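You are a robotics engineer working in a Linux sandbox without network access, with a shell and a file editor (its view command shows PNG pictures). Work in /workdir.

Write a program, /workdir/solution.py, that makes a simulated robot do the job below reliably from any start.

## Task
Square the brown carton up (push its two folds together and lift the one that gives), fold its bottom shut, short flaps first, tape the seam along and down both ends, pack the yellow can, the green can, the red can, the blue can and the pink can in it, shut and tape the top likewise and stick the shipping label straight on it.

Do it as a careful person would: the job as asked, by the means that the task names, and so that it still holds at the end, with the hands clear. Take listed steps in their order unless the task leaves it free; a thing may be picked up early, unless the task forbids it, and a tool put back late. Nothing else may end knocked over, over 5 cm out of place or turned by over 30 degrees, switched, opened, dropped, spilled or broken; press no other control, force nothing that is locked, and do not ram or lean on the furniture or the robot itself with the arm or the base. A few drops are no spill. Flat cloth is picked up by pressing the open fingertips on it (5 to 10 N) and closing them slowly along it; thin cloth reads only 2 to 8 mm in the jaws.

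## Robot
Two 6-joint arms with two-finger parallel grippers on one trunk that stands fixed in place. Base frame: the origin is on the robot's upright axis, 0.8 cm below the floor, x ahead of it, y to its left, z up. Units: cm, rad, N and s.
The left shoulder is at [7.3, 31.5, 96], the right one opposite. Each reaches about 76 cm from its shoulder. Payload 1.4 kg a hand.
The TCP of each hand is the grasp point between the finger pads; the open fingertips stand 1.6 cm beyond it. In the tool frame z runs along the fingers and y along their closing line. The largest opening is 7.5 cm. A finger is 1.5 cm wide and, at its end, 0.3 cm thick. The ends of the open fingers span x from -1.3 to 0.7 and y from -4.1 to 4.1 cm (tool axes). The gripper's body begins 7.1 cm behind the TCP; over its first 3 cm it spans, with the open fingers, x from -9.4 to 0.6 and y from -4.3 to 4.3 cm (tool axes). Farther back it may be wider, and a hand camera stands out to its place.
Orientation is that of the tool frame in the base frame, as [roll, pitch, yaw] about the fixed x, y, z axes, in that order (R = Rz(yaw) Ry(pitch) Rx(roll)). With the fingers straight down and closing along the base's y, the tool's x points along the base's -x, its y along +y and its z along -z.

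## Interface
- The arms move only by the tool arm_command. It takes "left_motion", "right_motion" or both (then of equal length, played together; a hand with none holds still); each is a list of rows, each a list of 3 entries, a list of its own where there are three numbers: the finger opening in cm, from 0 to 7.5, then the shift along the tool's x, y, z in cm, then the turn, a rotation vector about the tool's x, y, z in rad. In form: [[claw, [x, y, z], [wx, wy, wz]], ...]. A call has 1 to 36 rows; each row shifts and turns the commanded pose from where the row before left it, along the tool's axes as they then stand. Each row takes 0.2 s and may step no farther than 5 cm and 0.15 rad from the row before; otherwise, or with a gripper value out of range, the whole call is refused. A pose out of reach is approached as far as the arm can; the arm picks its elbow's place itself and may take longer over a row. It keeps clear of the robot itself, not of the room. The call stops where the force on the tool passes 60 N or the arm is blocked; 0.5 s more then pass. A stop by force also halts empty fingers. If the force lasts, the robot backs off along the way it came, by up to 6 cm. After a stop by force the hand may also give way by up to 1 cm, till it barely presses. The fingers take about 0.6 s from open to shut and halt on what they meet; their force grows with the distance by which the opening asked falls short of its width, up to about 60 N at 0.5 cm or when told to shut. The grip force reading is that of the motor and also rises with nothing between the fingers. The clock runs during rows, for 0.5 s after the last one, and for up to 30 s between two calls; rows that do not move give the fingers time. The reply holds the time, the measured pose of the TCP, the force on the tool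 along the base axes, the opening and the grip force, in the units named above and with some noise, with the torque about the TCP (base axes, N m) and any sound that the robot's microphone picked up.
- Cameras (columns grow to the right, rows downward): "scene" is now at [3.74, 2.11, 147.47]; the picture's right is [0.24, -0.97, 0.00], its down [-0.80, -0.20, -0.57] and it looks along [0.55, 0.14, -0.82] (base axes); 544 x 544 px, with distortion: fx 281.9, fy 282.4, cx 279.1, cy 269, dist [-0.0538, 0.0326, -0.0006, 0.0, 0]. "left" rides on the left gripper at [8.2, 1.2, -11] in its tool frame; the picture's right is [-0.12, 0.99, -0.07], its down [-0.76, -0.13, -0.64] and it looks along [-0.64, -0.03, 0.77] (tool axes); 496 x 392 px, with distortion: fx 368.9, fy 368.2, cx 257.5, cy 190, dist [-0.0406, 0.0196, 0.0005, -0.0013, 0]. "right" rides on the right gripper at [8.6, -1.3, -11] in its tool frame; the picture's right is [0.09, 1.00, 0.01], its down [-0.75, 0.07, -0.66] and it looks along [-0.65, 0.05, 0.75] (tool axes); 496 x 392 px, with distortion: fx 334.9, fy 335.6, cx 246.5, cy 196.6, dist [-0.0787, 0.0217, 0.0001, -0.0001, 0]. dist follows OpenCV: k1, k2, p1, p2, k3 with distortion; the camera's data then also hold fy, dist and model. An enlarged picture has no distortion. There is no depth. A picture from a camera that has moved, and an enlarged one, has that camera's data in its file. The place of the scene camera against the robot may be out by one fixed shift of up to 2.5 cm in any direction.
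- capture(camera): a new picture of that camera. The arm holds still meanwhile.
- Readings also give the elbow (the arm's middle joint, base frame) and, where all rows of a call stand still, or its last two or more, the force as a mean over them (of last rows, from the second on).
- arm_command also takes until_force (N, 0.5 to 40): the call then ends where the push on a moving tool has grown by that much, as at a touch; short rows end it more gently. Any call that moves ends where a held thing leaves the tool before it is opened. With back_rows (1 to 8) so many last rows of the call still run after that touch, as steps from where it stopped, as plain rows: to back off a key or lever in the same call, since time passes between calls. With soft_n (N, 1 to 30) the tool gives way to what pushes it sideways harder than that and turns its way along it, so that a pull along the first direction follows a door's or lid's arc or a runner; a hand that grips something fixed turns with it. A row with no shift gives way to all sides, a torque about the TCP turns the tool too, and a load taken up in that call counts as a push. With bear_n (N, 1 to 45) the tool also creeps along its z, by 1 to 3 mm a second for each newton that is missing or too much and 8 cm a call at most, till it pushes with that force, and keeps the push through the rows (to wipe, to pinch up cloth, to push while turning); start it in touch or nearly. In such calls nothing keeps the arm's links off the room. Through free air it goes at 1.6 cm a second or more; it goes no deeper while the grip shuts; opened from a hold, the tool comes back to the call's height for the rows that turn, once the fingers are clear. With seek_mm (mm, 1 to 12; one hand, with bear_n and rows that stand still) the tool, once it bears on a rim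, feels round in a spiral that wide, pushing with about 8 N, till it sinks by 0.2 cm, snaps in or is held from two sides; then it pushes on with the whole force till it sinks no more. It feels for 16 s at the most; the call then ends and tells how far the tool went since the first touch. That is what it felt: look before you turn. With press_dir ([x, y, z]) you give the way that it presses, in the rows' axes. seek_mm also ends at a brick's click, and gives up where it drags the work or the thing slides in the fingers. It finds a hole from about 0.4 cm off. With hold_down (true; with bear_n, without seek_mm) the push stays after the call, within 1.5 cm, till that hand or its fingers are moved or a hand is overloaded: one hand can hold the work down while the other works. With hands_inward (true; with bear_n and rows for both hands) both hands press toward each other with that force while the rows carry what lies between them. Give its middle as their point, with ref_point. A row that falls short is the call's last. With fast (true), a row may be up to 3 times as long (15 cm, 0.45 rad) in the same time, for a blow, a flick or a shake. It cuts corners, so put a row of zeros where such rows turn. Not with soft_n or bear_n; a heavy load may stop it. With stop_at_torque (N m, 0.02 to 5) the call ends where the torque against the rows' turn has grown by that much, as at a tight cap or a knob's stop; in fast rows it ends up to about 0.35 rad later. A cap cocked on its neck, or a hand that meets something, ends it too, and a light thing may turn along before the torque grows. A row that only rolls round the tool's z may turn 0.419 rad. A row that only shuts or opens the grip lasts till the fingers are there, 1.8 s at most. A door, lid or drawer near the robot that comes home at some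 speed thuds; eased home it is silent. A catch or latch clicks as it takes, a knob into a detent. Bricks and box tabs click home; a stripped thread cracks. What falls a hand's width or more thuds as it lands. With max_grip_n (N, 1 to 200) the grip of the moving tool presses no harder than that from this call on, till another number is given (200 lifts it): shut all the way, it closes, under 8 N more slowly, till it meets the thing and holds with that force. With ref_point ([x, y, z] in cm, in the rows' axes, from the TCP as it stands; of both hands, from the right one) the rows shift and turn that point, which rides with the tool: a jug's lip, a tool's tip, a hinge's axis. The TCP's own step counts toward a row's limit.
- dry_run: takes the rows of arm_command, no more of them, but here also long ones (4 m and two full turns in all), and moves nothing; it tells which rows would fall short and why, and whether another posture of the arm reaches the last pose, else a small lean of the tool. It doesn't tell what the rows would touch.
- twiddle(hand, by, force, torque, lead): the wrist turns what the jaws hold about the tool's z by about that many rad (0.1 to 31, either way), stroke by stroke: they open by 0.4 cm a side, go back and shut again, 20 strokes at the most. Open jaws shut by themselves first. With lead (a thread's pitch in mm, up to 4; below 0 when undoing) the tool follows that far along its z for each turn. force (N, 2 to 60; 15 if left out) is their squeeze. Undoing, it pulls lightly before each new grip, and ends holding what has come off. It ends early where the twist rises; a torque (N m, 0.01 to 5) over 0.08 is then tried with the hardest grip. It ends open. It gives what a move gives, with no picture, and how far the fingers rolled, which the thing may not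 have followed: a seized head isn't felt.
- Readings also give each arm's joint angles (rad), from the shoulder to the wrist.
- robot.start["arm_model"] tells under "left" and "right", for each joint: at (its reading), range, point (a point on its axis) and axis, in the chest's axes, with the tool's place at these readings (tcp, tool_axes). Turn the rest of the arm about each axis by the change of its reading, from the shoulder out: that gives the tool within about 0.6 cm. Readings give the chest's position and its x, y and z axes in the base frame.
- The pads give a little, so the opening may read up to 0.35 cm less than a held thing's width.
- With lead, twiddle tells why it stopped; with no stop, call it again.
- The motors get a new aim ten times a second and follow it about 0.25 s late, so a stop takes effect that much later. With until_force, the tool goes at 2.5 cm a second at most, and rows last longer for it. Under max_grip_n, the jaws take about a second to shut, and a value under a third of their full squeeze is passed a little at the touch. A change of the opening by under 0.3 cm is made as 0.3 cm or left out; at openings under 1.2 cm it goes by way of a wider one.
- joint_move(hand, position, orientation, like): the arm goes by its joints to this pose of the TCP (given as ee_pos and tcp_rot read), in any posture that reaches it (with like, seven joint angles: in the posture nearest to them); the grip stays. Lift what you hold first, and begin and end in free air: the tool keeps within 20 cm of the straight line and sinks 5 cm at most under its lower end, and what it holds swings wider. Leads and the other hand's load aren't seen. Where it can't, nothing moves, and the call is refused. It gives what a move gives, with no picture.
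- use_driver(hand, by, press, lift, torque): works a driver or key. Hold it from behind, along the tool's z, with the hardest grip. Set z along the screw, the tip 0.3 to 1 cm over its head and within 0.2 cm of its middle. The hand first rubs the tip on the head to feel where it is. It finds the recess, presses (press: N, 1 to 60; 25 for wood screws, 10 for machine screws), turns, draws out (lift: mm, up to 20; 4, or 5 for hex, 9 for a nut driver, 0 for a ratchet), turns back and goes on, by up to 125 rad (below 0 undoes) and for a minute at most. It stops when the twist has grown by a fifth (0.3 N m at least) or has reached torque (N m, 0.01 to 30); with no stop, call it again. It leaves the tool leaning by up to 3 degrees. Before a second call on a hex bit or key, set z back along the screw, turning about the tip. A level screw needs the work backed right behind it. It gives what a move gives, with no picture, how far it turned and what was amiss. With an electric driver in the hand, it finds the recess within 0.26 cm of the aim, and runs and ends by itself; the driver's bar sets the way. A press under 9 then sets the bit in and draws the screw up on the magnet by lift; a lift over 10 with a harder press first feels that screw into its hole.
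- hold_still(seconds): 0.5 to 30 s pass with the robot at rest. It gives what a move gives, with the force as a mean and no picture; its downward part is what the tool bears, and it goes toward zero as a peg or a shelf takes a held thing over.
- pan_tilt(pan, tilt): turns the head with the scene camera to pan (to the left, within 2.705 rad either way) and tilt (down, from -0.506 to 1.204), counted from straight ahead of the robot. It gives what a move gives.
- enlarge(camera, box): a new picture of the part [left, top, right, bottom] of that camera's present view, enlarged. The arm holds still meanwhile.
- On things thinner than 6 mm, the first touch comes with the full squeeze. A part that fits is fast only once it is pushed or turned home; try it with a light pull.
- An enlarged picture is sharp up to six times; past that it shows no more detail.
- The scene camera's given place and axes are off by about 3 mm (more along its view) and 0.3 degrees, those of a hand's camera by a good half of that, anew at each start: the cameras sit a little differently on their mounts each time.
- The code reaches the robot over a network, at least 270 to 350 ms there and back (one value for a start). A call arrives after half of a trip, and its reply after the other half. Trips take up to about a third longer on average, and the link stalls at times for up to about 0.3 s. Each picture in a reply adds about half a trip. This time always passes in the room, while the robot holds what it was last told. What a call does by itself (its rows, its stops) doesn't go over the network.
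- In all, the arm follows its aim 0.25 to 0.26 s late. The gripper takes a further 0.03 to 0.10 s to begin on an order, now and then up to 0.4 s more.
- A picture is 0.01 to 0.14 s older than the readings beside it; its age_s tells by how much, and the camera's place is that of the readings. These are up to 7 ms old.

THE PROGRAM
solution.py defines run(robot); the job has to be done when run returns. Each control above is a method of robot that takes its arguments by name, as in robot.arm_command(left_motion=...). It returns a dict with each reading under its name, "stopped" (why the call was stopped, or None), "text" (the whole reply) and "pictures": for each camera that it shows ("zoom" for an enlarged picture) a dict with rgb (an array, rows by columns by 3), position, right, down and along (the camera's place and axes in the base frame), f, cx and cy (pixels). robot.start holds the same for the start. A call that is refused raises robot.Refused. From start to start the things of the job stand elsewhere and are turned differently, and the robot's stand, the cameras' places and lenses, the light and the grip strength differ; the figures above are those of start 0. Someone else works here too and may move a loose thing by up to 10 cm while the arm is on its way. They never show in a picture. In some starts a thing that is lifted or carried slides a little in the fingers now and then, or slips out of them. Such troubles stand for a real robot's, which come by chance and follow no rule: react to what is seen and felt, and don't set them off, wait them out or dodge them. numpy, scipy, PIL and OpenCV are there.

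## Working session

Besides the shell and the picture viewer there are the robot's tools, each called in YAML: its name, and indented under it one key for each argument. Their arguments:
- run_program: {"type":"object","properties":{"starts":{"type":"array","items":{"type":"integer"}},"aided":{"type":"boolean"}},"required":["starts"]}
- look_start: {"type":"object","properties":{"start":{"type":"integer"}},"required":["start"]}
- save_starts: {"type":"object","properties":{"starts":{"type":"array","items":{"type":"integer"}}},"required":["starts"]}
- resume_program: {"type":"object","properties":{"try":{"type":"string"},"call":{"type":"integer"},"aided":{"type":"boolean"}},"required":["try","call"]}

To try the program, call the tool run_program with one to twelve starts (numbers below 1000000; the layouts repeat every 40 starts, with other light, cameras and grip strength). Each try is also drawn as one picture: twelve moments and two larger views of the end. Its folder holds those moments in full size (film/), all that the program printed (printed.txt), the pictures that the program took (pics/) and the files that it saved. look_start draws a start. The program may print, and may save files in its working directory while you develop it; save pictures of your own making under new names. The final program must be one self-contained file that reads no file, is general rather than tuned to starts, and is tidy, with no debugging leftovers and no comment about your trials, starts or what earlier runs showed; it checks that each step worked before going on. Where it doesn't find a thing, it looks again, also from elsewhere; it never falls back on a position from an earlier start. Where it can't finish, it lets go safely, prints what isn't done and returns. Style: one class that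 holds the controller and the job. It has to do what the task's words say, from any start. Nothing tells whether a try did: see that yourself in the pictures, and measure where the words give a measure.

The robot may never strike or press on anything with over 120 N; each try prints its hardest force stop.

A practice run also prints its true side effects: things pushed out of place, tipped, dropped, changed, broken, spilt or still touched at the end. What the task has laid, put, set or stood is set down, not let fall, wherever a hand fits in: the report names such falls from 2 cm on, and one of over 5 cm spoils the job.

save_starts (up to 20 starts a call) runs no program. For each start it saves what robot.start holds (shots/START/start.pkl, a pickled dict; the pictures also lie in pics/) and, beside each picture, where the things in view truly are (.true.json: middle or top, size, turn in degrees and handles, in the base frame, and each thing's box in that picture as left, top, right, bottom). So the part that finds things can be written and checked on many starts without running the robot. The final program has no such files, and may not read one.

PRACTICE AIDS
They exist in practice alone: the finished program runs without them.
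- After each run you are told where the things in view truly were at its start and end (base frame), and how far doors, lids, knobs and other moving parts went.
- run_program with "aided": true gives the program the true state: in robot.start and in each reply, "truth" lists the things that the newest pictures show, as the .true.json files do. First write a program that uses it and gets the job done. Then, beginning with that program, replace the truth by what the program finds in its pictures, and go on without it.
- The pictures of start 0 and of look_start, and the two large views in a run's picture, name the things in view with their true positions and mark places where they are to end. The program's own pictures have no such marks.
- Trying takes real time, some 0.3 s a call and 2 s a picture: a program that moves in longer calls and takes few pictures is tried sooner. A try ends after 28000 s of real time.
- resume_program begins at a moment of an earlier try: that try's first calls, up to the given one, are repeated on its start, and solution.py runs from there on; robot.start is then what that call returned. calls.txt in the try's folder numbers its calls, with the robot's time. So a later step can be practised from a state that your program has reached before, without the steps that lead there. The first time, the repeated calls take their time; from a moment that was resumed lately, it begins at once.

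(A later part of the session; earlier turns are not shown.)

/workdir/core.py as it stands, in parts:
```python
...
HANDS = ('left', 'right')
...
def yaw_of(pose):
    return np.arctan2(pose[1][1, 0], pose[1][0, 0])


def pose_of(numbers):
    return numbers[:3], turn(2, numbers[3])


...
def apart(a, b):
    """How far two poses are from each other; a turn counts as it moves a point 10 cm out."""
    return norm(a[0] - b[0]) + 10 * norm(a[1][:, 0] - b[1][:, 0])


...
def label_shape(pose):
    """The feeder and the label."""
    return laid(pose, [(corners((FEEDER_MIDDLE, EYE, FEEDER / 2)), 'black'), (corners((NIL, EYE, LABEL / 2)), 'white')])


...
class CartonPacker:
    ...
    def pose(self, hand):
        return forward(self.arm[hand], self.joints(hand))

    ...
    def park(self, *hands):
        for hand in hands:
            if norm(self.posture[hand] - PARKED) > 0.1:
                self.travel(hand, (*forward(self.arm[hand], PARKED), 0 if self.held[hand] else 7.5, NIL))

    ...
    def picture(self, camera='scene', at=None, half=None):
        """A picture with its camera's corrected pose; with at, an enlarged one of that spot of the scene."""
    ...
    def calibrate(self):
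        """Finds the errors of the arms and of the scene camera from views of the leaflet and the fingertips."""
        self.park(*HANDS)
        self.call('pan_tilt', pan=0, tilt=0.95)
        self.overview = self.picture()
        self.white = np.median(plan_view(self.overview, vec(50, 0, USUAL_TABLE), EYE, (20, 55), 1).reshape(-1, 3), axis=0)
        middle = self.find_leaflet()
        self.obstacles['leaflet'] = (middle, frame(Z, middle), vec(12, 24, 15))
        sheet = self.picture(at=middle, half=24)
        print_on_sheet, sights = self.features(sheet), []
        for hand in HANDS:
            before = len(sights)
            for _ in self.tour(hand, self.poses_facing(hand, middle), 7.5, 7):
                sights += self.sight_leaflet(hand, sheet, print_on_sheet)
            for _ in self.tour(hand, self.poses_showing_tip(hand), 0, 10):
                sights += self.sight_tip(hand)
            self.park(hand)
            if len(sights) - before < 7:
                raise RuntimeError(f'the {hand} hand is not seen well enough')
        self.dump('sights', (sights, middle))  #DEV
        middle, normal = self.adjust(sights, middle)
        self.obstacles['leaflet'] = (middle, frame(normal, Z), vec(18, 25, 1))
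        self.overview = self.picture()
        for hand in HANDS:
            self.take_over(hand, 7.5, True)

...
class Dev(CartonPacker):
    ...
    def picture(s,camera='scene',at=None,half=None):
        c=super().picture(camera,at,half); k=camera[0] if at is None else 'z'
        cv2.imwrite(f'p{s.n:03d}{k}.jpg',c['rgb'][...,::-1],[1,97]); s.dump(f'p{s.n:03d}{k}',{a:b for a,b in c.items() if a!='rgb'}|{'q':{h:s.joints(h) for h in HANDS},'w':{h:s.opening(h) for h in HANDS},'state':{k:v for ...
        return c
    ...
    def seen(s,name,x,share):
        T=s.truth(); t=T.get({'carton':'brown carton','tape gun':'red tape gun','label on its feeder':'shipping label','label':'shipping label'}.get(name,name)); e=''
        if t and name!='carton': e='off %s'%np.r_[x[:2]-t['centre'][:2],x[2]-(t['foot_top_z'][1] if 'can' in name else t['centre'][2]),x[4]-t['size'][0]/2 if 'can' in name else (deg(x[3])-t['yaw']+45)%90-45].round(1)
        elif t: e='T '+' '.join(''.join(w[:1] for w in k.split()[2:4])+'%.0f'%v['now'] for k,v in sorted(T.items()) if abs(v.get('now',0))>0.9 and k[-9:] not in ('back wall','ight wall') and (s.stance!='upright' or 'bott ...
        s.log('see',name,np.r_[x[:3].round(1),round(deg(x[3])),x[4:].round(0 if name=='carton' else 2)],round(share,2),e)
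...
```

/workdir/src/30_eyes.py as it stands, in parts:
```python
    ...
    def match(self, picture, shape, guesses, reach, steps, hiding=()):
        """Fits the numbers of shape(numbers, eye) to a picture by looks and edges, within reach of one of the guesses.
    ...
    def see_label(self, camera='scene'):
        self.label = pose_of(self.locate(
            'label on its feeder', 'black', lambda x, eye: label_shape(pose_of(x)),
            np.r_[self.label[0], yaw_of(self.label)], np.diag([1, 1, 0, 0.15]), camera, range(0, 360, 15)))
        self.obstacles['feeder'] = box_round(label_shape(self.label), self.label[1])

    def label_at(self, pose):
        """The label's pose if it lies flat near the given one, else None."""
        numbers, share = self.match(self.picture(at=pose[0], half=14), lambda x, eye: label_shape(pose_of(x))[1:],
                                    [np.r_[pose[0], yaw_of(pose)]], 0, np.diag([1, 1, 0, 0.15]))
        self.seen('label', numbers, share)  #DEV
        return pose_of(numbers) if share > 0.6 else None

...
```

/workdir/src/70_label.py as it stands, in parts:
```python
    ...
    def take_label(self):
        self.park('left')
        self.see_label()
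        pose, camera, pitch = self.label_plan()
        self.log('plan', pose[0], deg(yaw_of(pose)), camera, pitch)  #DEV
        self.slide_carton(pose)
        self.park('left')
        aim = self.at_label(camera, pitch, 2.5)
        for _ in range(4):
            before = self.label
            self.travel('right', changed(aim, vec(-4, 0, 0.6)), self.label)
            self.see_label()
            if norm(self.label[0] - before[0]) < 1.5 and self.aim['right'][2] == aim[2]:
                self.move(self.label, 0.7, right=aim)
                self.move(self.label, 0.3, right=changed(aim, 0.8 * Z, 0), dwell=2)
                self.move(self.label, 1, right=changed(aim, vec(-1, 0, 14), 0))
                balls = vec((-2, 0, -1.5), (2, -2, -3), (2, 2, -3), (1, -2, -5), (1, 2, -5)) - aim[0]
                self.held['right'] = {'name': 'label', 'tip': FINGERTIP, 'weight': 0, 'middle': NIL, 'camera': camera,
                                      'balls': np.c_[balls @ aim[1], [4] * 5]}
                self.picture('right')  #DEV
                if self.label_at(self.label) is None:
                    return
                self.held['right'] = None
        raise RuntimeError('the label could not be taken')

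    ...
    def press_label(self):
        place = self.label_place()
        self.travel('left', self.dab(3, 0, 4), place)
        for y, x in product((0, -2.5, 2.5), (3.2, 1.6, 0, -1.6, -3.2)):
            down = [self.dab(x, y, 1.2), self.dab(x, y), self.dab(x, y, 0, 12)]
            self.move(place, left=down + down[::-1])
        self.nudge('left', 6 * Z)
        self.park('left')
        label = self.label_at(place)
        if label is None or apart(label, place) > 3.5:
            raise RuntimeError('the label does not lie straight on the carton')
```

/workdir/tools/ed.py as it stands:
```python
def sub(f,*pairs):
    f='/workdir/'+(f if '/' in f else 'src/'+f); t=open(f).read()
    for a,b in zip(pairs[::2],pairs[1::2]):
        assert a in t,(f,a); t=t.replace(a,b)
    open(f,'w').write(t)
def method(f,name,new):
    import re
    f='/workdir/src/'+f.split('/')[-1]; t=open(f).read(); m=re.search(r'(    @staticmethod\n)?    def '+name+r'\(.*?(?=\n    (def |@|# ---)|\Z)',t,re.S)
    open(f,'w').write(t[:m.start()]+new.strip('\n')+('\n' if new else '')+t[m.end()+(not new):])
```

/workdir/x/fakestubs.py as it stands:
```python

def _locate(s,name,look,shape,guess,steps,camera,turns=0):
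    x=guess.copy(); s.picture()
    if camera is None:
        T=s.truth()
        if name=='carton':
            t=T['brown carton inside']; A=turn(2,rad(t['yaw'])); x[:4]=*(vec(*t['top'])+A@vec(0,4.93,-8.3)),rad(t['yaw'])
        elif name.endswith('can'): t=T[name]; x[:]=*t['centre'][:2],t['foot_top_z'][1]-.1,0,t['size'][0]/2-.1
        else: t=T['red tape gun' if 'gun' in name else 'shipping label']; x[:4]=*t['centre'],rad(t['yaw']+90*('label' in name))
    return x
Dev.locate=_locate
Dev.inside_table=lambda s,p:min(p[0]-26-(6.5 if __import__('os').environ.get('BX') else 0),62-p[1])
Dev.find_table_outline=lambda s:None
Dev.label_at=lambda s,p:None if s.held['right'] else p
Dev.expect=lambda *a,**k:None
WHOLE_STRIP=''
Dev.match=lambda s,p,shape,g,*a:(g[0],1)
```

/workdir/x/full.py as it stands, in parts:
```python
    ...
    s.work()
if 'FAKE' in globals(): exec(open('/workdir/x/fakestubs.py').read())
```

run_program:
  starts: [176,181,182,183,184,185,186,189,190,191]
  aided: true

```text
start 176: the program ran to its end; ended at 505 s after 274 calls; force stops 0; side effects: none; picture: runs/100_start176/film.png
truly, at the start (base frame, cm): yellow can middle [31.2, 44.3, 79.1], turned 76.0 degrees; brown carton inside top [45.0, 18.4, 82.7], turned -84.0 degrees; green can middle [47.8, 35.2, 79.1], turned 11.0 degrees; red can middle [67.5, 46.1, 79.1], turned 113.0 degrees; blue can middle [65.7, 28.0, 79.1], turned -128.0 degrees; pink can middle [44.9, 42.0, 79.1], turned 171.0 degrees; shipping label middle [66.8, -25.0, 82.4], turned -84.0 degrees; brown carton back bottom flap middle [42.2, 3.0, 75.9], turned to 0.0 degrees (shut 90.0, open 0.0); brown carton front bottom flap middle [40.6, 17.9, 75.0], turned to 0.0 degrees (shut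 90.0, open 0.0); brown carton back wall middle [51.5, 4.0, 75.9], turned to 178.0 degrees (shut 90.0, open 0.0); brown carton left bottom flap middle [40.6, 20.9, 75.7], turned to 0.0 degrees (shut 90.0, open 0.0); brown carton left wall middle [49.6, 21.9, 75.7], turned to 2.0 degrees (shut 90.0, open 0.0); brown carton back top flap middle [60.9, 5.0, 75.9], turned to 0.0 degrees (shut 90.0, open 0.0); red tape gun middle [49.7, -25.0, 77.7], turned -112.0 degrees; brown carton front top flap middle [59.2, 19.9, 75.0], turned to 0.0 degrees (shut 90.0, open 0.0); brown carton left top flap middle [58.5, 22.9, 75.7], turned to 0.0 degrees (shut 90.0, open 0.0)
truly, at the end (base frame, cm): brown carton middle [43.4, 15.2, 75.0], turned -85.0 degrees; yellow can middle [31.2, 44.3, 79.1], turned 76.0 degrees; brown carton inside top [38.4, 14.7, 82.7], turned -85.0 degrees; green can middle [52.2, 53.8, 79.1], turned 52.0 degrees; red can middle [67.5, 46.1, 79.1], turned 113.0 degrees; blue can middle [65.7, 28.0, 79.1], turned -128.0 degrees; pink can middle [42.5, 48.4, 79.1], turned 41.0 degrees; shipping label middle [66.8, -25.0, 82.4], turned -84.0 degrees; red tape gun middle [50.6, -25.0, 77.7], turned -140.0 degrees; brown carton left bottom flap middle [34.1, 17.5, 76.9], turned to -0.1 degrees (shut 90.0, open 0.0); brown carton left wall middle [43.1, 18.4, 76.9], turned to 11.6 degrees (shut 90.0, open 0.0)
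truly, parts that move: brown carton back bottom flap turns from 90 (shut) to 0 (open) degrees: 0 at the start, -9.6 to 0.6 on the way, -0.3 at the end; brown carton front bottom flap turns from 90 (shut) to 0 (open) degrees: 0 at the start, -0.2 to 10.5 on the way, 0.6 at the end; brown carton back wall turns from 90 (shut) to 0 (open) degrees: 178 at the start, 130.5 to 178 on the way, 168.4 at the end; brown carton left bottom flap turns from 90 (shut) to 0 (open) degrees: 0 at the start, -9.6 to 0.6 on the way, -0.1 at the end; brown carton left wall turns from 90 (shut) to 0 (open) degrees: 2 at the start, 2 to 49.5 on the way, 11.6 at the end; brown carton back top flap turns from 90 (shut) to 0 (open) degrees: 0 at the start, 0 to 0.5 on the way, 0.1 at the end; brown carton front top flap turns from 90 (shut) to 0 (open) degrees: 0 at the start, 0 to 1.5 on the way, 0.3 at the end; brown carton left top flap turns from 90 (shut) to 0 (open) degrees: 0 at the start, -0.7 to 0.2 on the way, -0.4 at the end
Trying again: a hand does not get down to its fold.
Trying again: the carton does not stay open.
Trying again: the fold does not give.
Trying again: the fold does not give.
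Stopped: the fold does not give. Not done: squaring the carton up, folding its bottom shut, taping the bottom, turning the carton over, packing the cans, folding the top shut, taping the top, putting the tape gun back, sticking the label on.

start 181: the program ran to its end; ended at 1243 s after 609 calls; force stops 0; side effects: the hand isn't clear of order label; picture: runs/100_start181/film.png
truly, at the start (base frame, cm): brown carton middle [44.3, 0.0, 74.3], turned -87.0 degrees; yellow can middle [47.8, 37.5, 78.3], turned 66.0 degrees; brown carton inside top [39.4, -0.3, 82.0], turned -87.0 degrees; green can middle [38.0, 26.4, 78.3], turned 153.0 degrees; red can middle [42.8, 17.5, 78.3], turned 177.0 degrees; blue can middle [63.1, 26.8, 78.3], turned 140.0 degrees; pink can middle [30.6, 20.7, 78.3], turned 64.0 degrees; shipping label middle [44.8, -52.7, 81.6], turned -94.0 degrees; red tape gun middle [31.2, -48.1, 77.0], turned -108.0 degrees; label feeder middle [47.4, -52.9, 77.9], turned -94.0 degrees; brown carton left bottom flap middle [35.2, 2.5, 74.9], turned to 0.0 degrees (shut 90.0, open 0.0); brown carton right bottom flap middle [36.3, -18.5, 74.5], turned to -0.0 degrees (shut 90.0, open 0.0); brown carton left wall middle [44.2, 3.0, 74.9], turned to 2.0 degrees (shut 90.0, open 0.0); brown carton back bottom flap middle [35.8, -15.5, 75.2], turned to 0.0 degrees (shut 90.0, open 0.0); brown carton front bottom flap middle [35.0, -0.5, 74.3], turned to 0.0 degrees (shut 90.0, open 0.0); brown carton right wall middle [45.3, -18.0, 74.5], turned to 2.0 degrees (shut 90.0, open 0.0)
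truly, at the end (base frame, cm): brown carton middle [45.9, -4.2, 79.8], turned -157.0 degrees; yellow can middle [49.5, 2.8, 79.0], turned 158.0 degrees; green can middle [43.3, -0.2, 78.6], turned 8.0 degrees; red can middle [36.9, -3.1, 79.0], turned 102.0 degrees; blue can middle [44.2, 7.5, 79.0], turned 103.0 degrees; pink can middle [37.3, 3.8, 79.0], turned -3.0 degrees; shipping label middle [28.5, -56.1, 99.7], turned -45.0 degrees; red tape gun middle [29.7, -48.3, 77.0], turned -108.0 degrees; label feeder middle [47.4, -52.9, 77.9], turned -93.0 degrees
truly, parts that move: brown carton left bottom flap turns from 90 (shut) to 0 (open) degrees: 0 at the start, -0.4 to 162.7 on the way, 89.7 at the end; brown carton right bottom flap turns from 90 (shut) to 0 (open) degrees: -0 at the start, -7.4 to 160.1 on the way, 89.7 at the end; brown carton left wall turns from 90 (shut) to 0 (open) degrees: 2 at the start, 2 to 135 on the way, 87.4 at the end; brown carton back bottom flap turns from 90 (shut) to 0 (open) degrees: 0 at the start, -11.6 to 90.5 on the way, 90 at the end; brown carton front bottom flap turns from 90 (shut) to 0 (open) degrees: 0 at the start, -14.1 to 90.5 on the way, 90 at the end; brown carton right wall turns from 90 (shut) to 0 (open) degrees: 2 at the start, 2 to 135 on the way, 87.4 at the end; brown carton back wall turns from 90 (shut) to 0 (open) degrees: 178 at the start, 45 to 178 on the way, 92.6 at the end; brown carton back top flap turns from 90 (shut) to 0 (open) degrees: 0 at the start, -12.9 to 90.3 on the way, 90.3 at the end
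Trying again: the label could not be taken.
Trying again: the label could not be taken.
Stopped: the label could not be taken. Not done: sticking the label on.

start 182: the program ran to its end; ended at 1235 s after 537 calls; force stops 0; side effects: none; picture: runs/100_start182/film.png
truly, at the start (base frame, cm): brown carton middle [33.2, 11.0, 73.3], turned -99.0 degrees; yellow can middle [57.6, 12.4, 77.2], turned -16.0 degrees; brown carton inside top [28.3, 11.8, 80.9], turned -99.0 degrees; green can middle [39.2, 31.1, 77.2], turned -37.0 degrees; red can middle [48.2, 26.3, 77.2], turned 72.0 degrees; blue can middle [34.1, 40.8, 77.2], turned -91.0 degrees; pink can middle [24.3, 38.5, 77.2], turned 126.0 degrees; shipping label middle [48.3, -30.7, 80.6], turned -96.0 degrees; red tape gun middle [35.1, -36.4, 76.0], turned -74.0 degrees; label feeder middle [50.8, -31.0, 76.8], turned -96.0 degrees; brown carton left bottom flap middle [24.8, 15.5, 73.9], turned to 0.0 degrees (shut 90.0, open 0.0); brown carton left wall middle [33.7, 14.0, 73.9], turned to 2.0 degrees (shut 90.0, open 0.0); brown carton front bottom flap middle [23.9, 12.6, 73.3], turned to 0.0 degrees (shut 90.0, open 0.0); brown carton left top flap middle [42.6, 12.5, 73.9], turned to 0.0 degrees (shut 90.0, open 0.0); brown carton right top flap middle [39.1, -8.2, 73.5], turned to -0.0 degrees (shut 90.0, open 0.0); brown carton right wall middle [30.3, -6.8, 73.5], turned to 2.0 degrees (shut 90.0, open 0.0)
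truly, at the end (base frame, cm): brown carton middle [39.8, -7.1, 78.8], turned 166.0 degrees; yellow can middle [46.0, -3.6, 77.9], turned -20.0 degrees; green can middle [40.0, -2.4, 77.6], turned 43.0 degrees; red can middle [33.2, -0.8, 78.0], turned -58.0 degrees; blue can middle [46.2, 3.7, 77.9], turned 144.0 degrees; pink can middle [38.5, 5.5, 77.9], turned -38.0 degrees; shipping label middle [40.3, -2.8, 84.6], turned -103.0 degrees; red tape gun middle [34.9, -36.7, 76.0], turned -74.0 degrees; label feeder middle [50.9, -31.0, 76.8], turned -96.0 degrees
truly, parts that move: brown carton left bottom flap turns from 90 (shut) to 0 (open) degrees: 0 at the start, -0.6 to 161.8 on the way, 89.7 at the end; brown carton left wall turns from 90 (shut) to 0 (open) degrees: 2 at the start, 2 to 135 on the way, 87.4 at the end; brown carton front bottom flap turns from 90 (shut) to 0 (open) degrees: 0 at the start, -14.1 to 90.5 on the way, 90 at the end; brown carton left top flap turns from 90 (shut) to 0 (open) degrees: 0 at the start, -0.9 to 103.6 on the way, 89.9 at the end; brown carton right top flap turns from 90 (shut) to 0 (open) degrees: -0 at the start, -0 to 103.6 on the way, 89.9 at the end; brown carton right wall turns from 90 (shut) to 0 (open) degrees: 2 at the start, 2 to 135 on the way, 87.4 at the end; brown carton back top flap turns from 90 (shut) to 0 (open) degrees: 0 at the start, -12.9 to 90.3 on the way, 90.2 at the end; brown carton back wall turns from 90 (shut) to 0 (open) degrees: 178 at the start, 45 to 178 on the way, 92.6 at the end
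The carton is packed, taped and labelled.

start 183: the program ran to its end; ended at 1156 s after 516 calls; force stops 0; side effects: none; picture: runs/100_start183/film.png
truly, at the start (base frame, cm): brown carton middle [47.4, 5.1, 74.8], turned -79.0 degrees; yellow can middle [51.8, 23.8, 78.7], turned 33.0 degrees; brown carton inside top [42.5, 4.2, 82.4], turned -79.0 degrees; green can middle [43.2, 37.7, 78.7], turned 160.0 degrees; red can middle [32.3, 33.2, 78.7], turned -131.0 degrees; blue can middle [57.7, 37.7, 78.7], turned 73.0 degrees; pink can middle [38.5, 25.8, 78.7], turned 46.0 degrees; brown carton left bottom flap middle [38.0, 6.4, 75.4], turned to 0.0 degrees (shut 90.0, open 0.0); brown carton front bottom flap middle [38.2, 3.4, 74.8], turned to 0.0 degrees (shut 90.0, open 0.0); brown carton back bottom flap middle [41.0, -11.4, 75.7], turned to 0.0 degrees (shut 90.0, open 0.0); brown carton left wall middle [46.8, 8.1, 75.4], turned to 2.0 degrees (shut 90.0, open 0.0); brown carton back wall middle [50.2, -9.6, 75.7], turned to 178.0 degrees (shut 90.0, open 0.0); brown carton left top flap middle [55.7, 9.8, 75.4], turned to 0.0 degrees (shut 90.0, open 0.0); brown carton front top flap middle [56.6, 6.9, 74.8], turned to 0.0 degrees (shut 90.0, open 0.0); brown carton back top flap middle [59.4, -7.8, 75.7], turned to 0.0 degrees (shut 90.0, open 0.0)
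truly, at the end (base frame, cm): brown carton middle [39.3, -7.1, 80.3], turned 167.0 degrees; yellow can middle [45.8, -3.8, 79.4], turned 42.0 degrees; green can middle [39.9, -2.5, 79.0], turned -115.0 degrees; red can middle [32.7, -1.4, 79.4], turned 104.0 degrees; blue can middle [44.8, 3.8, 79.4], turned 141.0 degrees; pink can middle [37.5, 5.3, 79.4], turned -66.0 degrees; shipping label middle [39.8, -2.5, 86.1], turned -100.0 degrees; red tape gun middle [39.1, -39.5, 77.5], turned -77.0 degrees; label feeder middle [59.2, -43.8, 78.3], turned -109.0 degrees
truly, parts that move: brown carton left bottom flap turns from 90 (shut) to 0 (open) degrees: 0 at the start, -0.2 to 161.7 on the way, 89.7 at the end; brown carton front bottom flap turns from 90 (shut) to 0 (open) degrees: 0 at the start, -14.5 to 90.6 on the way, 90 at the end; brown carton back bottom flap turns from 90 (shut) to 0 (open) degrees: 0 at the start, -13.7 to 90.6 on the way, 90 at the end; brown carton left wall turns from 90 (shut) to 0 (open) degrees: 2 at the start, 2 to 135 on the way, 87.4 at the end; brown carton back wall turns from 90 (shut) to 0 (open) degrees: 178 at the start, 45 to 178 on the way, 92.6 at the end; brown carton left top flap turns from 90 (shut) to 0 (open) degrees: 0 at the start, -0.4 to 103.9 on the way, 89.9 at the end; brown carton front top flap turns from 90 (shut) to 0 (open) degrees: 0 at the start, -13.7 to 90.3 on the way, 90.2 at the end; brown carton back top flap turns from 90 (shut) to 0 (open) degrees: 0 at the start, -13 to 90.3 on the way, 90.2 at the end
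The carton is packed, taped and labelled.

start 184: the program ran to its end; ended at 1296 s after 629 calls; force stops 0; side effects: none; picture: runs/100_start184/film.png
truly, at the start (base frame, cm): yellow can middle [52.5, 21.1, 78.9], turned -125.0 degrees; brown carton inside top [40.1, -0.7, 82.3], turned -108.0 degrees; green can middle [30.4, 31.3, 78.9], turned 22.0 degrees; red can middle [43.9, 37.7, 78.9], turned -74.0 degrees; blue can middle [36.1, 14.7, 78.9], turned 179.0 degrees; pink can middle [29.0, 17.1, 78.9], turned -22.0 degrees; shipping label middle [54.7, -42.9, 82.0], turned -97.0 degrees; red tape gun middle [37.1, -41.6, 77.3], turned -47.0 degrees; brown carton right wall middle [39.1, -19.3, 74.9], turned to 2.0 degrees (shut 90.0, open 0.0); brown carton right bottom flap middle [30.6, -16.5, 74.9], turned to -0.0 degrees (shut 90.0, open 0.0); label feeder middle [57.3, -43.2, 78.2], turned -97.0 degrees; brown carton right top flap middle [47.7, -22.1, 74.9], turned to -0.0 degrees (shut 90.0, open 0.0); brown carton back wall middle [40.1, -16.5, 75.5], turned to 178.0 degrees (shut 90.0, open 0.0); brown carton back bottom flap middle [31.2, -13.5, 75.5], turned to 0.0 degrees (shut 90.0, open 0.0); brown carton back top flap middle [49.0, -19.4, 75.5], turned to 0.0 degrees (shut 90.0, open 0.0)
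truly, at the end (base frame, cm): brown carton middle [40.5, -7.3, 80.2], turned 166.0 degrees; yellow can middle [47.4, -4.3, 79.6], turned 129.0 degrees; green can middle [40.5, -3.3, 79.4], turned -88.0 degrees; red can middle [33.8, -1.5, 79.6], turned 158.0 degrees; blue can middle [46.0, 3.3, 79.6], turned 94.0 degrees; pink can middle [38.4, 5.3, 79.6], turned -166.0 degrees; shipping label middle [49.8, -42.0, 81.3], turned -95.0 degrees; red tape gun middle [37.3, -41.6, 77.3], turned -47.0 degrees; label feeder middle [57.3, -43.2, 78.2], turned -96.0 degrees
truly, parts that move: brown carton right wall turns from 90 (shut) to 0 (open) degrees: 2 at the start, 2 to 135 on the way, 87.4 at the end; brown carton right bottom flap turns from 90 (shut) to 0 (open) degrees: -0 at the start, -6.5 to 160.5 on the way, 89.7 at the end; brown carton right top flap turns from 90 (shut) to 0 (open) degrees: -0 at the start, -1.1 to 98.7 on the way, 90 at the end; brown carton back wall turns from 90 (shut) to 0 (open) degrees: 178 at the start, 45 to 178 on the way, 92.6 at the end; brown carton back bottom flap turns from 90 (shut) to 0 (open) degrees: 0 at the start, -13.4 to 90.5 on the way, 90 at the end; brown carton back top flap turns from 90 (shut) to 0 (open) degrees: 0 at the start, -13.5 to 90.3 on the way, 90.3 at the end; brown carton left bottom flap turns from 90 (shut) to 0 (open) degrees: 0 at the start, -0.5 to 162.1 on the way, 89.7 at the end; brown carton front bottom flap turns from 90 (shut) to 0 (open) degrees: 0 at the start, -13.1 to 90.6 on the way, 90 at the end
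Trying again: the label could not be taken.
Trying again: the label could not be taken.
Stopped: the label could not be taken. Not done: sticking the label on.

start 185: the program ran to its end; ended at 719 s after 364 calls; force stops 0; side effects: none; picture: runs/100_start185/film.png
truly, at the start (base frame, cm): brown carton middle [46.6, 5.3, 73.5], turned -68.0 degrees; yellow can middle [53.5, 24.7, 77.7], turned -34.0 degrees; brown carton inside top [42.0, 3.4, 81.1], turned -68.0 degrees; green can middle [40.3, 43.1, 77.7], turned 46.0 degrees; red can middle [77.4, 32.1, 77.7], turned -118.0 degrees; blue can middle [44.0, 27.2, 77.7], turned -77.0 degrees; pink can middle [61.6, 39.0, 77.7], turned -135.0 degrees; shipping label middle [57.3, -39.6, 80.8], turned -110.0 degrees; brown carton left bottom flap middle [37.1, 4.7, 74.1], turned to 0.0 degrees (shut 90.0, open 0.0); brown carton front bottom flap middle [37.9, 1.7, 73.5], turned to 0.0 degrees (shut 90.0, open 0.0); brown carton back bottom flap middle [43.6, -12.1, 74.4], turned to 0.0 degrees (shut 90.0, open 0.0); brown carton left wall middle [45.4, 8.1, 74.1], turned to 2.0 degrees (shut 90.0, open 0.0); brown carton back wall middle [52.3, -8.6, 74.4], turned to 178.0 degrees (shut 90.0, open 0.0); brown carton left top flap middle [53.7, 11.5, 74.1], turned to 0.0 degrees (shut 90.0, open 0.0); brown carton front top flap middle [55.2, 8.9, 73.5], turned to 0.0 degrees (shut 90.0, open 0.0); brown carton back top flap middle [60.9, -5.0, 74.4], turned to 0.0 degrees (shut 90.0, open 0.0)
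truly, at the end (base frame, cm): brown carton middle [38.3, 1.3, 79.0], turned 162.0 degrees; yellow can middle [45.0, 4.3, 78.5], turned 44.0 degrees; green can middle [38.9, 6.1, 78.1], turned 111.0 degrees; red can middle [77.4, 32.1, 77.7], turned -118.0 degrees; blue can middle [55.6, 53.6, 77.7], turned 23.0 degrees; pink can middle [61.5, 39.0, 77.7], turned -135.0 degrees; shipping label middle [57.3, -39.6, 80.8], turned -110.0 degrees; red tape gun middle [41.2, -35.3, 76.2], turned -92.0 degrees; brown carton back top flap middle [42.5, 16.1, 88.4], turned to -0.3 degrees (shut 90.0, open 0.0); label feeder middle [59.7, -40.5, 77.0], turned -110.0 degrees; brown carton right top flap middle [30.3, 12.0, 88.0], turned to 0.7 degrees (shut 90.0, open 0.0)
truly, parts that move: brown carton left bottom flap turns from 90 (shut) to 0 (open) degrees: 0 at the start, -0.8 to 161.8 on the way, 90 at the end; brown carton front bottom flap turns from 90 (shut) to 0 (open) degrees: 0 at the start, -13.4 to 90.6 on the way, 90.3 at the end; brown carton back bottom flap turns from 90 (shut) to 0 (open) degrees: 0 at the start, -13.5 to 90.5 on the way, 90.4 at the end; brown carton left wall turns from 90 (shut) to 0 (open) degrees: 2 at the start, 2 to 135 on the way, 87.4 at the end; brown carton back wall turns from 90 (shut) to 0 (open) degrees: 178 at the start, 45 to 178 on the way, 92.6 at the end; brown carton left top flap turns from 90 (shut) to 0 (open) degrees: 0 at the start, -0.5 to 1.5 on the way, -0.5 at the end; brown carton front top flap turns from 90 (shut) to 0 (open) degrees: 0 at the start, -3.2 to 1.9 on the way, 0.7 at the end; brown carton back top flap turns from 90 (shut) to 0 (open) degrees: 0 at the start, -0.3 to 1.5 on the way, -0.3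 at the end
Trying again: the red can is out of reach.
Trying again: there is no free spot for the red can.
Trying again: there is no free spot for the red can.
Stopped: there is no free spot for the red can. Not done: packing the cans, folding the top shut, taping the top, putting the tape gun back, sticking the label on.

start 186: the program ran to its end; ended at 1240 s after 557 calls; force stops 0; side effects: none; picture: runs/100_start186/film.png
truly, at the start (base frame, cm): brown carton middle [44.9, -0.3, 74.1], turned -97.0 degrees; yellow can middle [63.5, -8.0, 78.3], turned 146.0 degrees; brown carton inside top [39.9, 0.4, 81.7], turned -97.0 degrees; green can middle [48.5, 16.7, 78.3], turned -80.0 degrees; red can middle [35.9, 21.0, 78.3], turned 96.0 degrees; blue can middle [63.1, 13.7, 78.3], turned -15.0 degrees; pink can middle [51.4, 28.9, 78.3], turned -38.0 degrees; shipping label middle [58.4, -33.6, 81.4], turned -102.0 degrees; red tape gun middle [40.5, -46.9, 76.8], turned -116.0 degrees; brown carton right bottom flap middle [33.6, -16.9, 74.3], turned to -0.0 degrees (shut 90.0, open 0.0); brown carton right wall middle [42.5, -18.1, 74.3], turned to 2.0 degrees (shut 90.0, open 0.0); brown carton back bottom flap middle [33.6, -13.9, 75.0], turned to 0.0 degrees (shut 90.0, open 0.0); label feeder middle [60.9, -34.2, 77.6], turned -102.0 degrees; brown carton back wall middle [42.9, -15.1, 75.0], turned to 178.0 degrees (shut 90.0, open 0.0)
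truly, at the end (base frame, cm): brown carton middle [39.6, -8.0, 79.6], turned 165.0 degrees; yellow can middle [46.4, -5.4, 79.0], turned -113.0 degrees; green can middle [39.5, -4.1, 78.7], turned -40.0 degrees; red can middle [32.9, -2.5, 79.0], turned 179.0 degrees; blue can middle [43.9, 2.2, 78.9], turned -100.0 degrees; pink can middle [37.1, 3.8, 79.0], turned 29.0 degrees; shipping label middle [40.2, -3.3, 85.4], turned -104.0 degrees; red tape gun middle [39.2, -47.2, 76.8], turned -116.0 degrees
truly, parts that move: brown carton right bottom flap turns from 90 (shut) to 0 (open) degrees: -0 at the start, -7.2 to 161.2 on the way, 89.7 at the end; brown carton right wall turns from 90 (shut) to 0 (open) degrees: 2 at the start, 2 to 135 on the way, 87.4 at the end; brown carton back bottom flap turns from 90 (shut) to 0 (open) degrees: 0 at the start, -12.7 to 90.5 on the way, 90 at the end; brown carton back wall turns from 90 (shut) to 0 (open) degrees: 178 at the start, 45 to 178 on the way, 92.6 at the end; brown carton left top flap turns from 90 (shut) to 0 (open) degrees: 0 at the start, -0.9 to 98.1 on the way, 89.9 at the end; brown carton front top flap turns from 90 (shut) to 0 (open) degrees: 0 at the start, -14 to 90.5 on the way, 90.2 at the end; brown carton left wall turns from 90 (shut) to 0 (open) degrees: 2 at the start, 2 to 135 on the way, 87.4 at the end; brown carton left bottom flap turns from 90 (shut) to 0 (open) degrees: 0 at the start, -0.4 to 160.1 on the way, 89.7 at the end
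The carton is packed, taped and labelled.

start 189: the program ran to its end; ended at 1193 s after 536 calls; force stops 0; side effects: none; picture: runs/100_start189/film.png
truly, at the start (base frame, cm): brown carton middle [42.1, -1.0, 73.9], turned -89.0 degrees; yellow can middle [50.2, 22.1, 77.9], turned -42.0 degrees; brown carton inside top [37.1, -1.1, 81.6], turned -89.0 degrees; green can middle [65.3, 19.4, 77.9], turned 119.0 degrees; red can middle [39.0, 26.8, 77.9], turned 146.0 degrees; blue can middle [33.0, 14.8, 77.9], turned -40.0 degrees; pink can middle [61.1, 34.7, 77.9], turned -178.0 degrees; brown carton front bottom flap middle [32.7, -1.1, 73.9], turned to 0.0 degrees (shut 90.0, open 0.0); brown carton left bottom flap middle [33.1, 1.9, 74.5], turned to 0.0 degrees (shut 90.0, open 0.0); brown carton back bottom flap middle [32.9, -16.1, 74.8], turned to 0.0 degrees (shut 90.0, open 0.0); brown carton left wall middle [42.0, 2.0, 74.5], turned to 2.0 degrees (shut 90.0, open 0.0); brown carton back wall middle [42.2, -16.0, 74.8], turned to 178.0 degrees (shut 90.0, open 0.0); brown carton left top flap middle [51.0, 2.1, 74.5], turned to 0.0 degrees (shut 90.0, open 0.0); brown carton front top flap middle [51.5, -0.9, 73.9], turned to 0.0 degrees (shut 90.0, open 0.0); brown carton back top flap middle [51.6, -15.9, 74.8], turned to 0.0 degrees (shut 90.0, open 0.0)
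truly, at the end (base frame, cm): brown carton middle [40.1, -7.6, 79.4], turned 168.0 degrees; yellow can middle [47.0, -4.4, 78.6], turned -57.0 degrees; green can middle [40.0, -3.8, 78.2], turned -65.0 degrees; red can middle [33.1, -2.3, 78.6], turned 57.0 degrees; blue can middle [44.1, 2.9, 78.5], turned -141.0 degrees; pink can middle [37.7, 4.6, 78.6], turned 110.0 degrees; shipping label middle [40.3, -2.8, 85.3], turned -103.0 degrees; red tape gun middle [36.8, -44.5, 76.6], turned -82.0 degrees; label feeder middle [57.9, -45.0, 77.5], turned -86.0 degrees
truly, parts that move: brown carton front bottom flap turns from 90 (shut) to 0 (open) degrees: 0 at the start, -13.1 to 90.5 on the way, 90 at the end; brown carton left bottom flap turns from 90 (shut) to 0 (open) degrees: 0 at the start, -0.2 to 162.3 on the way, 89.7 at the end; brown carton back bottom flap turns from 90 (shut) to 0 (open) degrees: 0 at the start, -13.1 to 90.5 on the way, 90 at the end; brown carton left wall turns from 90 (shut) to 0 (open) degrees: 2 at the start, 2 to 135 on the way, 87.4 at the end; brown carton back wall turns from 90 (shut) to 0 (open) degrees: 178 at the start, 45 to 178 on the way, 92.6 at the end; brown carton left top flap turns from 90 (shut) to 0 (open) degrees: 0 at the start, -0.8 to 102.7 on the way, 89.9 at the end; brown carton front top flap turns from 90 (shut) to 0 (open) degrees: 0 at the start, -13.3 to 90.6 on the way, 90.2 at the end; brown carton back top flap turns from 90 (shut) to 0 (open) degrees: 0 at the start, -13.4 to 90.3 on the way, 90.2 at the end
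The carton is packed, taped and labelled.

start 190: the program ran to its end; ended at 1294 s after 572 calls; force stops 0; side effects: none; picture: runs/100_start190/film.png
truly, at the start (base frame, cm): brown carton middle [44.5, 1.6, 73.6], turned -74.0 degrees; yellow can middle [69.1, 6.7, 78.1], turned 80.0 degrees; brown carton inside top [39.7, 0.2, 81.3], turned -74.0 degrees; green can middle [45.9, 22.6, 78.1], turned 10.0 degrees; red can middle [70.5, 40.3, 78.1], turned -176.0 degrees; blue can middle [68.0, 16.7, 78.1], turned 101.0 degrees; pink can middle [53.9, 29.5, 78.1], turned -67.0 degrees; shipping label middle [59.9, -31.9, 81.0], turned -102.0 degrees; brown carton left bottom flap middle [35.0, 1.9, 74.3], turned to 0.0 degrees (shut 90.0, open 0.0); brown carton front bottom flap middle [35.5, -1.1, 73.6], turned to 0.0 degrees (shut 90.0, open 0.0); brown carton back bottom flap middle [39.7, -15.4, 74.5], turned to 0.0 degrees (shut 90.0, open 0.0); brown carton left wall middle [43.6, 4.5, 74.3], turned to 2.0 degrees (shut 90.0, open 0.0); brown carton back wall middle [48.7, -12.8, 74.5], turned to 178.0 degrees (shut 90.0, open 0.0); brown carton left top flap middle [52.3, 7.0, 74.3], turned to 0.0 degrees (shut 90.0, open 0.0); brown carton front top flap middle [53.5, 4.3, 73.6], turned to 0.0 degrees (shut 90.0, open 0.0); brown carton back top flap middle [57.7, -10.1, 74.5], turned to 0.0 degrees (shut 90.0, open 0.0)
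truly, at the end (base frame, cm): brown carton middle [42.4, -6.9, 79.2], turned 164.0 degrees; yellow can middle [48.3, -2.8, 78.8], turned 126.0 degrees; green can middle [43.2, -1.9, 78.5], turned -130.0 degrees; red can middle [36.2, 0.3, 78.8], turned -132.0 degrees; pink can middle [41.2, 6.0, 78.8], turned -143.0 degrees; shipping label middle [43.6, -3.2, 84.9], turned -104.0 degrees; red tape gun middle [37.7, -37.1, 76.3], turned -75.0 degrees; label feeder middle [62.4, -32.5, 77.2], turned -102.0 degrees
truly, parts that move: brown carton left bottom flap turns from 90 (shut) to 0 (open) degrees: 0 at the start, -0.2 to 162.6 on the way, 89.7 at the end; brown carton front bottom flap turns from 90 (shut) to 0 (open) degrees: 0 at the start, -13.6 to 90.5 on the way, 90 at the end; brown carton back bottom flap turns from 90 (shut) to 0 (open) degrees: 0 at the start, -12.7 to 90.4 on the way, 90 at the end; brown carton left wall turns from 90 (shut) to 0 (open) degrees: 2 at the start, 2 to 135 on the way, 87.4 at the end; brown carton back wall turns from 90 (shut) to 0 (open) degrees: 178 at the start, 45 to 178 on the way, 92.6 at the end; brown carton left top flap turns from 90 (shut) to 0 (open) degrees: 0 at the start, -1.3 to 95.2 on the way, 89.9 at the end; brown carton front top flap turns from 90 (shut) to 0 (open) degrees: 0 at the start, -12.6 to 90.3 on the way, 90.2 at the end; brown carton back top flap turns from 90 (shut) to 0 (open) degrees: 0 at the start, -12.7 to 90.3 on the way, 90.1 at the end
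The carton is packed, taped and labelled.

start 191: the program ran to its end; ended at 816 s after 441 calls; force stops 0; side effects: none; picture: runs/100_start191/film.png
truly, at the start (base frame, cm): brown carton middle [49.5, 6.9, 73.2], turned -107.0 degrees; yellow can middle [33.8, 54.2, 77.6], turned 41.0 degrees; brown carton inside top [44.8, 8.4, 80.9], turned -107.0 degrees; green can middle [44.7, 25.8, 77.6], turned -41.0 degrees; red can middle [50.9, 36.0, 77.6], turned -129.0 degrees; blue can middle [61.6, 32.4, 77.6], turned 142.0 degrees; pink can middle [33.0, 37.6, 77.6], turned -6.0 degrees; shipping label middle [55.7, -29.6, 80.5], turned -70.0 degrees; brown carton back bottom flap middle [36.1, -4.6, 74.1], turned to 0.0 degrees (shut 90.0, open 0.0); brown carton front bottom flap middle [40.6, 9.7, 73.2], turned to 0.0 degrees (shut 90.0, open 0.0); brown carton left bottom flap middle [41.8, 12.5, 73.8], turned to 0.0 degrees (shut 90.0, open 0.0); brown carton back wall middle [45.0, -7.4, 74.1], turned to 178.0 degrees (shut 90.0, open 0.0); brown carton left wall middle [50.4, 9.8, 73.8], turned to 2.0 degrees (shut 90.0, open 0.0); brown carton back top flap middle [54.0, -10.2, 74.1], turned to 0.0 degrees (shut 90.0, open 0.0); brown carton front top flap middle [58.5, 4.1, 73.2], turned to 0.0 degrees (shut 90.0, open 0.0); brown carton left top flap middle [59.0, 7.1, 73.8], turned to 0.0 degrees (shut 90.0, open 0.0)
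truly, at the end (base frame, cm): brown carton middle [33.2, -1.7, 86.2], turned -90.0 degrees; yellow can middle [33.8, 54.2, 77.6], turned 41.0 degrees; brown carton inside top [40.9, -1.7, 91.1], turned -90.0 degrees; green can middle [40.3, 38.7, 77.6], turned -11.0 degrees; red can middle [49.2, 42.8, 77.6], turned 171.0 degrees; blue can middle [52.0, 53.2, 77.6], turned 102.0 degrees; pink can middle [33.0, 37.6, 77.6], turned -6.0 degrees; shipping label middle [55.7, -29.6, 80.5], turned -70.0 degrees; red tape gun middle [33.0, -36.1, 75.9], turned -49.0 degrees; brown carton right bottom flap middle [41.0, -10.6, 94.3], turned to 39.1 degrees (shut 90.0, open 0.0); brown carton right wall middle [40.8, -13.0, 86.1], turned to 85.0 degrees (shut 90.0, open 0.0); label feeder middle [58.1, -28.7, 76.8], turned -70.0 degrees
truly, parts that move: brown carton back bottom flap turns from 90 (shut) to 0 (open) degrees: 0 at the start, -17.4 to 17 on the way, -1.7 at the end; brown carton front bottom flap turns from 90 (shut) to 0 (open) degrees: 0 at the start, -16.4 to 0.4 on the way, -4.7 at the end; brown carton left bottom flap turns from 90 (shut) to 0 (open) degrees: 0 at the start, -0.4 to 68.9 on the way, 39 at the end; brown carton back wall turns from 90 (shut) to 0 (open) degrees: 178 at the start, 45 to 178 on the way, 95 at the end; brown carton left wall turns from 90 (shut) to 0 (open) degrees: 2 at the start, 2 to 135 on the way, 85 at the end; brown carton back top flap turns from 90 (shut) to 0 (open) degrees: 0 at the start, 0 to 8.1 on the way, 7.8 at the end; brown carton front top flap turns from 90 (shut) to 0 (open) degrees: 0 at the start, -6.9 to 1 on the way, -2.3 at the end; brown carton left top flap turns from 90 (shut) to 0 (open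) degrees: 0 at the start, 0 to 0.6 on the way, 0.6 at the end
Trying again: the flat carton does not slide.
Trying again: the flat carton does not slide.
Trying again: the flat carton does not slide.
Trying again: a short flap does not fold.
Trying again: a short flap does not fold.
Stopped: a short flap does not fold. Not done: folding its bottom shut, taping the bottom, turning the carton over, packing the cans, folding the top shut, taping the top, putting the tape gun back, sticking the label on.
```

```bash
cd /workdir; for r in 181 184; do grep -n -A14 "CHECKPOINT lay_label" runs/100_start$r/log.txt | head -18 | cut -c1-150; done
```

```text
243:[494] CHECKPOINT lay_label  t 1052.5
244-[496] see label on its feeder [ 37.4 -55.5  81.6  -3. ] 0.56 off [-7.4 -2.8 -0.   0.8]
245-[496] plan [42.    3.   85.56] 22.0 1 38
246-[499] see carton [ 42.   -0.3  85.6 -15.   93.   90.   90.   90.   90. ] 0.98 T bt90 ft90 lt90 rt90
247-[501] short [-0.9 -0.2 -0. ] [ 0.5 -0.  -0. ]
248-[502] short [ 0.5  0.3 -0. ] [-0.3 -0.2 -0. ]
249-[504] see carton [42.   3.  85.6 23.  92.  90.  90.  90.  90. ] 0.98 T bt90 ft90 lt90 lw87 rt90
250-[507] see label on its feeder [ 44.3 -52.8  81.6  -3. ] 0.94 off [-0.5 -0.1 -0.   0.6]
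251-[509] see label on its feeder [ 44.3 -52.8  81.6  -3. ] 0.94 off [-0.5 -0.1 -0.   1.1]
252-[514] see label [ 35.1 -57.7  81.6  19. ] 0.96 off [ -7.3  -5.2 -10.4  23.3]
253-[516] see label on its feeder [ 42.8 -52.8  81.6  -1. ] 0.8 off [ 2.1  0.1 -0.   3.5]
254-[518] see label on its feeder [ 41.9 -52.8  81.6   0. ] 0.81 off [1.1 0.1 0.6 3.7]
255-[523] see label [ 39.1 -53.2  81.6  -1. ] 0.96 off [-1.7 -0.3  0.6  3.5]
256-[523] TROUBLE the label could not be taken
257-[531] SEARCH carton
--
265:[536] CHECKPOINT lay_label  t 1124.5
266-[537] see label on its feeder [ 41.7 -52.8  81.6   0. ] 0.79 off [0.9 0.1 0.6 3.7]
251:[513] CHECKPOINT lay_label  t 1101.2
252-[515] see label on its feeder [ 54.4 -43.1  82.   -6. ] 0.7 off [-0.3 -0.2 -0.   0.9]
253-[515] plan [41.93  0.15 85.92] -13.59 -1 30
254-[517] see label on its feeder [ 54.3 -43.1  82.   -6. ] 0.69 off [-0.4 -0.2 -0.   0.9]
255-[522] see label [ 49.4 -45.6  82.  -14. ] 0.62 off [ -3.1  -3.1 -10.8  -8. ]
256-[524] see label on its feeder [ 51.  -42.5  82.   -7. ] 0.65 off [-0.3 -0.1  0.3 -0.9]
257-[526] see label on its feeder [ 51.  -42.5  82.   -7. ] 0.63 off [-0.3 -0.1  0.3 -0.9]
258-[531] see label [ 48.5 -41.7  82.  -12. ] 0.79 off [-1.3  0.3  0.7 -7.4]
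259-[533] see label on its feeder [ 49.8 -42.   82.  -11. ] 0.64 off [ 0.  -0.   0.7 -6.1]
260-[538] see label [ 48.4 -41.7  82.  -12. ] 0.61 off [-1.4  0.3  0.7 -6.6]
261-[538] TROUBLE the label could not be taken
262-[546] SEARCH carton
263-[548] see carton [ 41.7   0.1  85.9 -14.   93.   92.   71.  100.  100. ] 0.97 T 
264-[548] spill 0.0
265-[549] see carton [ 87.6   7.6  85.9   3.   93.  100.   58.    4.    9. ] 0.51 T 
--
268:[550] CHECKPOINT lay_label  t 1158.9
269-[551] see label on its feeder [ 49.9 -42.   82.  -11. ] 0.62 off [ 0.1 -0.   0.7 -5.8]
```

```bash
cd /workdir && cat > /tmp/e.py <<'EOF'
import sys; sys.path.insert(0,'tools')
from ed import *
method('src/30_eyes.py','label_at','''    def label_lies_at(self, pose, within):
        numbers, share = self.match(self.picture(at=pose[0], half=14), lambda x, eye: label_shape(pose_of(x))[1:],
                                    [np.r_[pose[0], yaw_of(pose)]], 0, np.diag([1, 1, 0, 0.15]))
        self.seen('label', numbers, share)  #DEV
        return share > 0.6 and apart(pose_of(numbers), pose) < within
''')
sub('src/70_label.py',"if self.label_at(self.label) is None:","if not self.label_lies_at(self.label, 1.5):",
'''        label = self.label_at(place)
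        if label is None or apart(label, place) > 3.5:
''','''        if not self.label_lies_at(place, 3.5):
''','''        self.park('left')
        self.see_label()
''','''        self.park(*HANDS)
        self.see_label()
''')
sub('x/fakestubs.py',"Dev.label_at=lambda s,p:None if s.held['right'] else p","Dev.label_lies_at=lambda s,p,w:not s.held['right']")
EOF
python3 /tmp/e.py; W=170 tools/lg.sh 100 176 | sed -n 22,75p | grep -v spill
```

```text
[93] see green can [46.6 35.3 83.6 0 2.65] 0.73 off [-1.2 0.1 0.3 -0.2]
[93] SEARCH red can
[95] see red can [66.4 46 83.6 0 2.65] 0.82 off [-1.1 -0.1 0.3 -0.2]
[96] see red can [50.7 -15 83.6 0 2.65] 0.0 off [-16.8 -61.1 0.3 -0.2]
[96] SEARCH blue can
[98] see blue can [64.6 27.9 83.6 0 2.65] 0.77 off [-1.1 -0.1 0.3 -0.2]
[98] SEARCH pink can
[100] see pink can [43.8 42 83.6 0 2.65] 0.85 off [-1.1 0 0.3 -0.2]
[101] see yellow can [30.3 44.7 83 0 2.73] 0.9 off [-0.9 0.4 -0.3 -0.1]
[102] see green can [47 35.5 83 0 2.76] 0.8 off [-0.8 0.3 -0.3 -0.1]
[103] see red can [66.9 46.4 82.9 0 2.74] 0.89 off [-0.6 0.3 -0.4 -0.1]
[104] see blue can [65 28.2 82.9 0 2.76] 0.84 off [-0.7 0.2 -0.4 -0.1]
[105] see pink can [44.1 42.4 83 0 2.78] 0.93 off [-0.8 0.4 -0.3 -0.1]
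[105] CP lay_carton_open t 148.8
[105] place [44.4 18 74.57] -90.0 {'gun handle': -0.7, 'gun roll': 1.7, 'yellow': 1.5, 'green': -4.2, 'blue': 1.1, 'pink': -2.3}
[107] see pink can [44.1 42.7 83.1 0 2.86] 0.95 off [-0.8 0.7 -0.2 0]
[109] gripped | l [44.1 42.9 79.9] lag [-0 -0 -0.2] F [-0 -0 2] w 5.52
[115] see green can [47.5 35 83.1 0 2.86] 0.82 off [-0.3 -0.2 -0.2 0]
[117] gripped | l [47.5 35 79.9] lag [-0.2 0 -0.2] F [-0 -0 1] w 5.59
[124] see carton [49.1 19.1 74.6 -84 2 0 0 0 0] 0.93 T lw2
[126] short [-2 0.5 -0] [-1.9 -1.3 -0]
[127] short [-0.7 0.5 -0] [-0.6 -1 -0]
[128] short [0.1 0.7 -0] [0.1 -0.6 -0]
[130] see carton [44.8 17.4 74.6 -87 2 0 0 0 0] 0.93 T lw2
[130] room -0.75 1.31
[130] place [44.4 18 74.57] -90.0 {'gun handle': -0.7, 'gun roll': 1.7, 'yellow': 1.5}
[133] see carton [44.8 17.5 74.6 -87 2 0 0 0 0] 0.94 T lw2
[135] short [-0.1 0.8 -0] [-1.3 0.6 -0]
[136] short [-0.2 0.1 -0] [-0.2 -0 -0]
[138] see carton [44.7 17.9 74.6 -90 2 0 0 0 0] 0.94 T lw2
[138] room -0.75 0.4
[138] CP room t 229.1
[141] see carton [44.7 18 74.6 -89 2 0 0 0 0] 0.98 T lw2
[142] expect a hand does not get down to its fold [0.1 0.2 1] [0.9 0.5 2]
[143] TROUBLE a hand does not get down to its fold
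[152] SEARCH carton
[154] see carton [44.9 17.9 74.6 -89 2 0 0 0 0] 0.98 T lw2
[155] see carton [44.8 17.9 74.6 -89 2 0 0 0 0] 0.98 T lw2
[155] CP lay_carton_open t 255.5
[155] place [44.4 18 74.57] -90.0 {'gun handle': -0.7, 'gun roll': 1.7, 'yellow': 1.5}
[158] see carton [44.7 18 74.6 -89 2 0 0 0 0] 0.93 T lw2
[160] short [-0.1 0.3 -0] [-0.3 -0.2 -0]
[162] see carton [44.7 17.9 74.6 -90 2 0 0 0 0] 0.94 T lw2
[162] room -0.75 0.4
[162] CP room t 272.2
[165] see carton [44.8 17.9 74.6 -90 2 0 0 0 0] 0.98 T lw2
[166] expect a hand does not get down to its fold [-0.2 0.2 1] [0.8 0.4 1.8]
[166] level 75.5 {'left': -0.40, 'right': 0.40}
```

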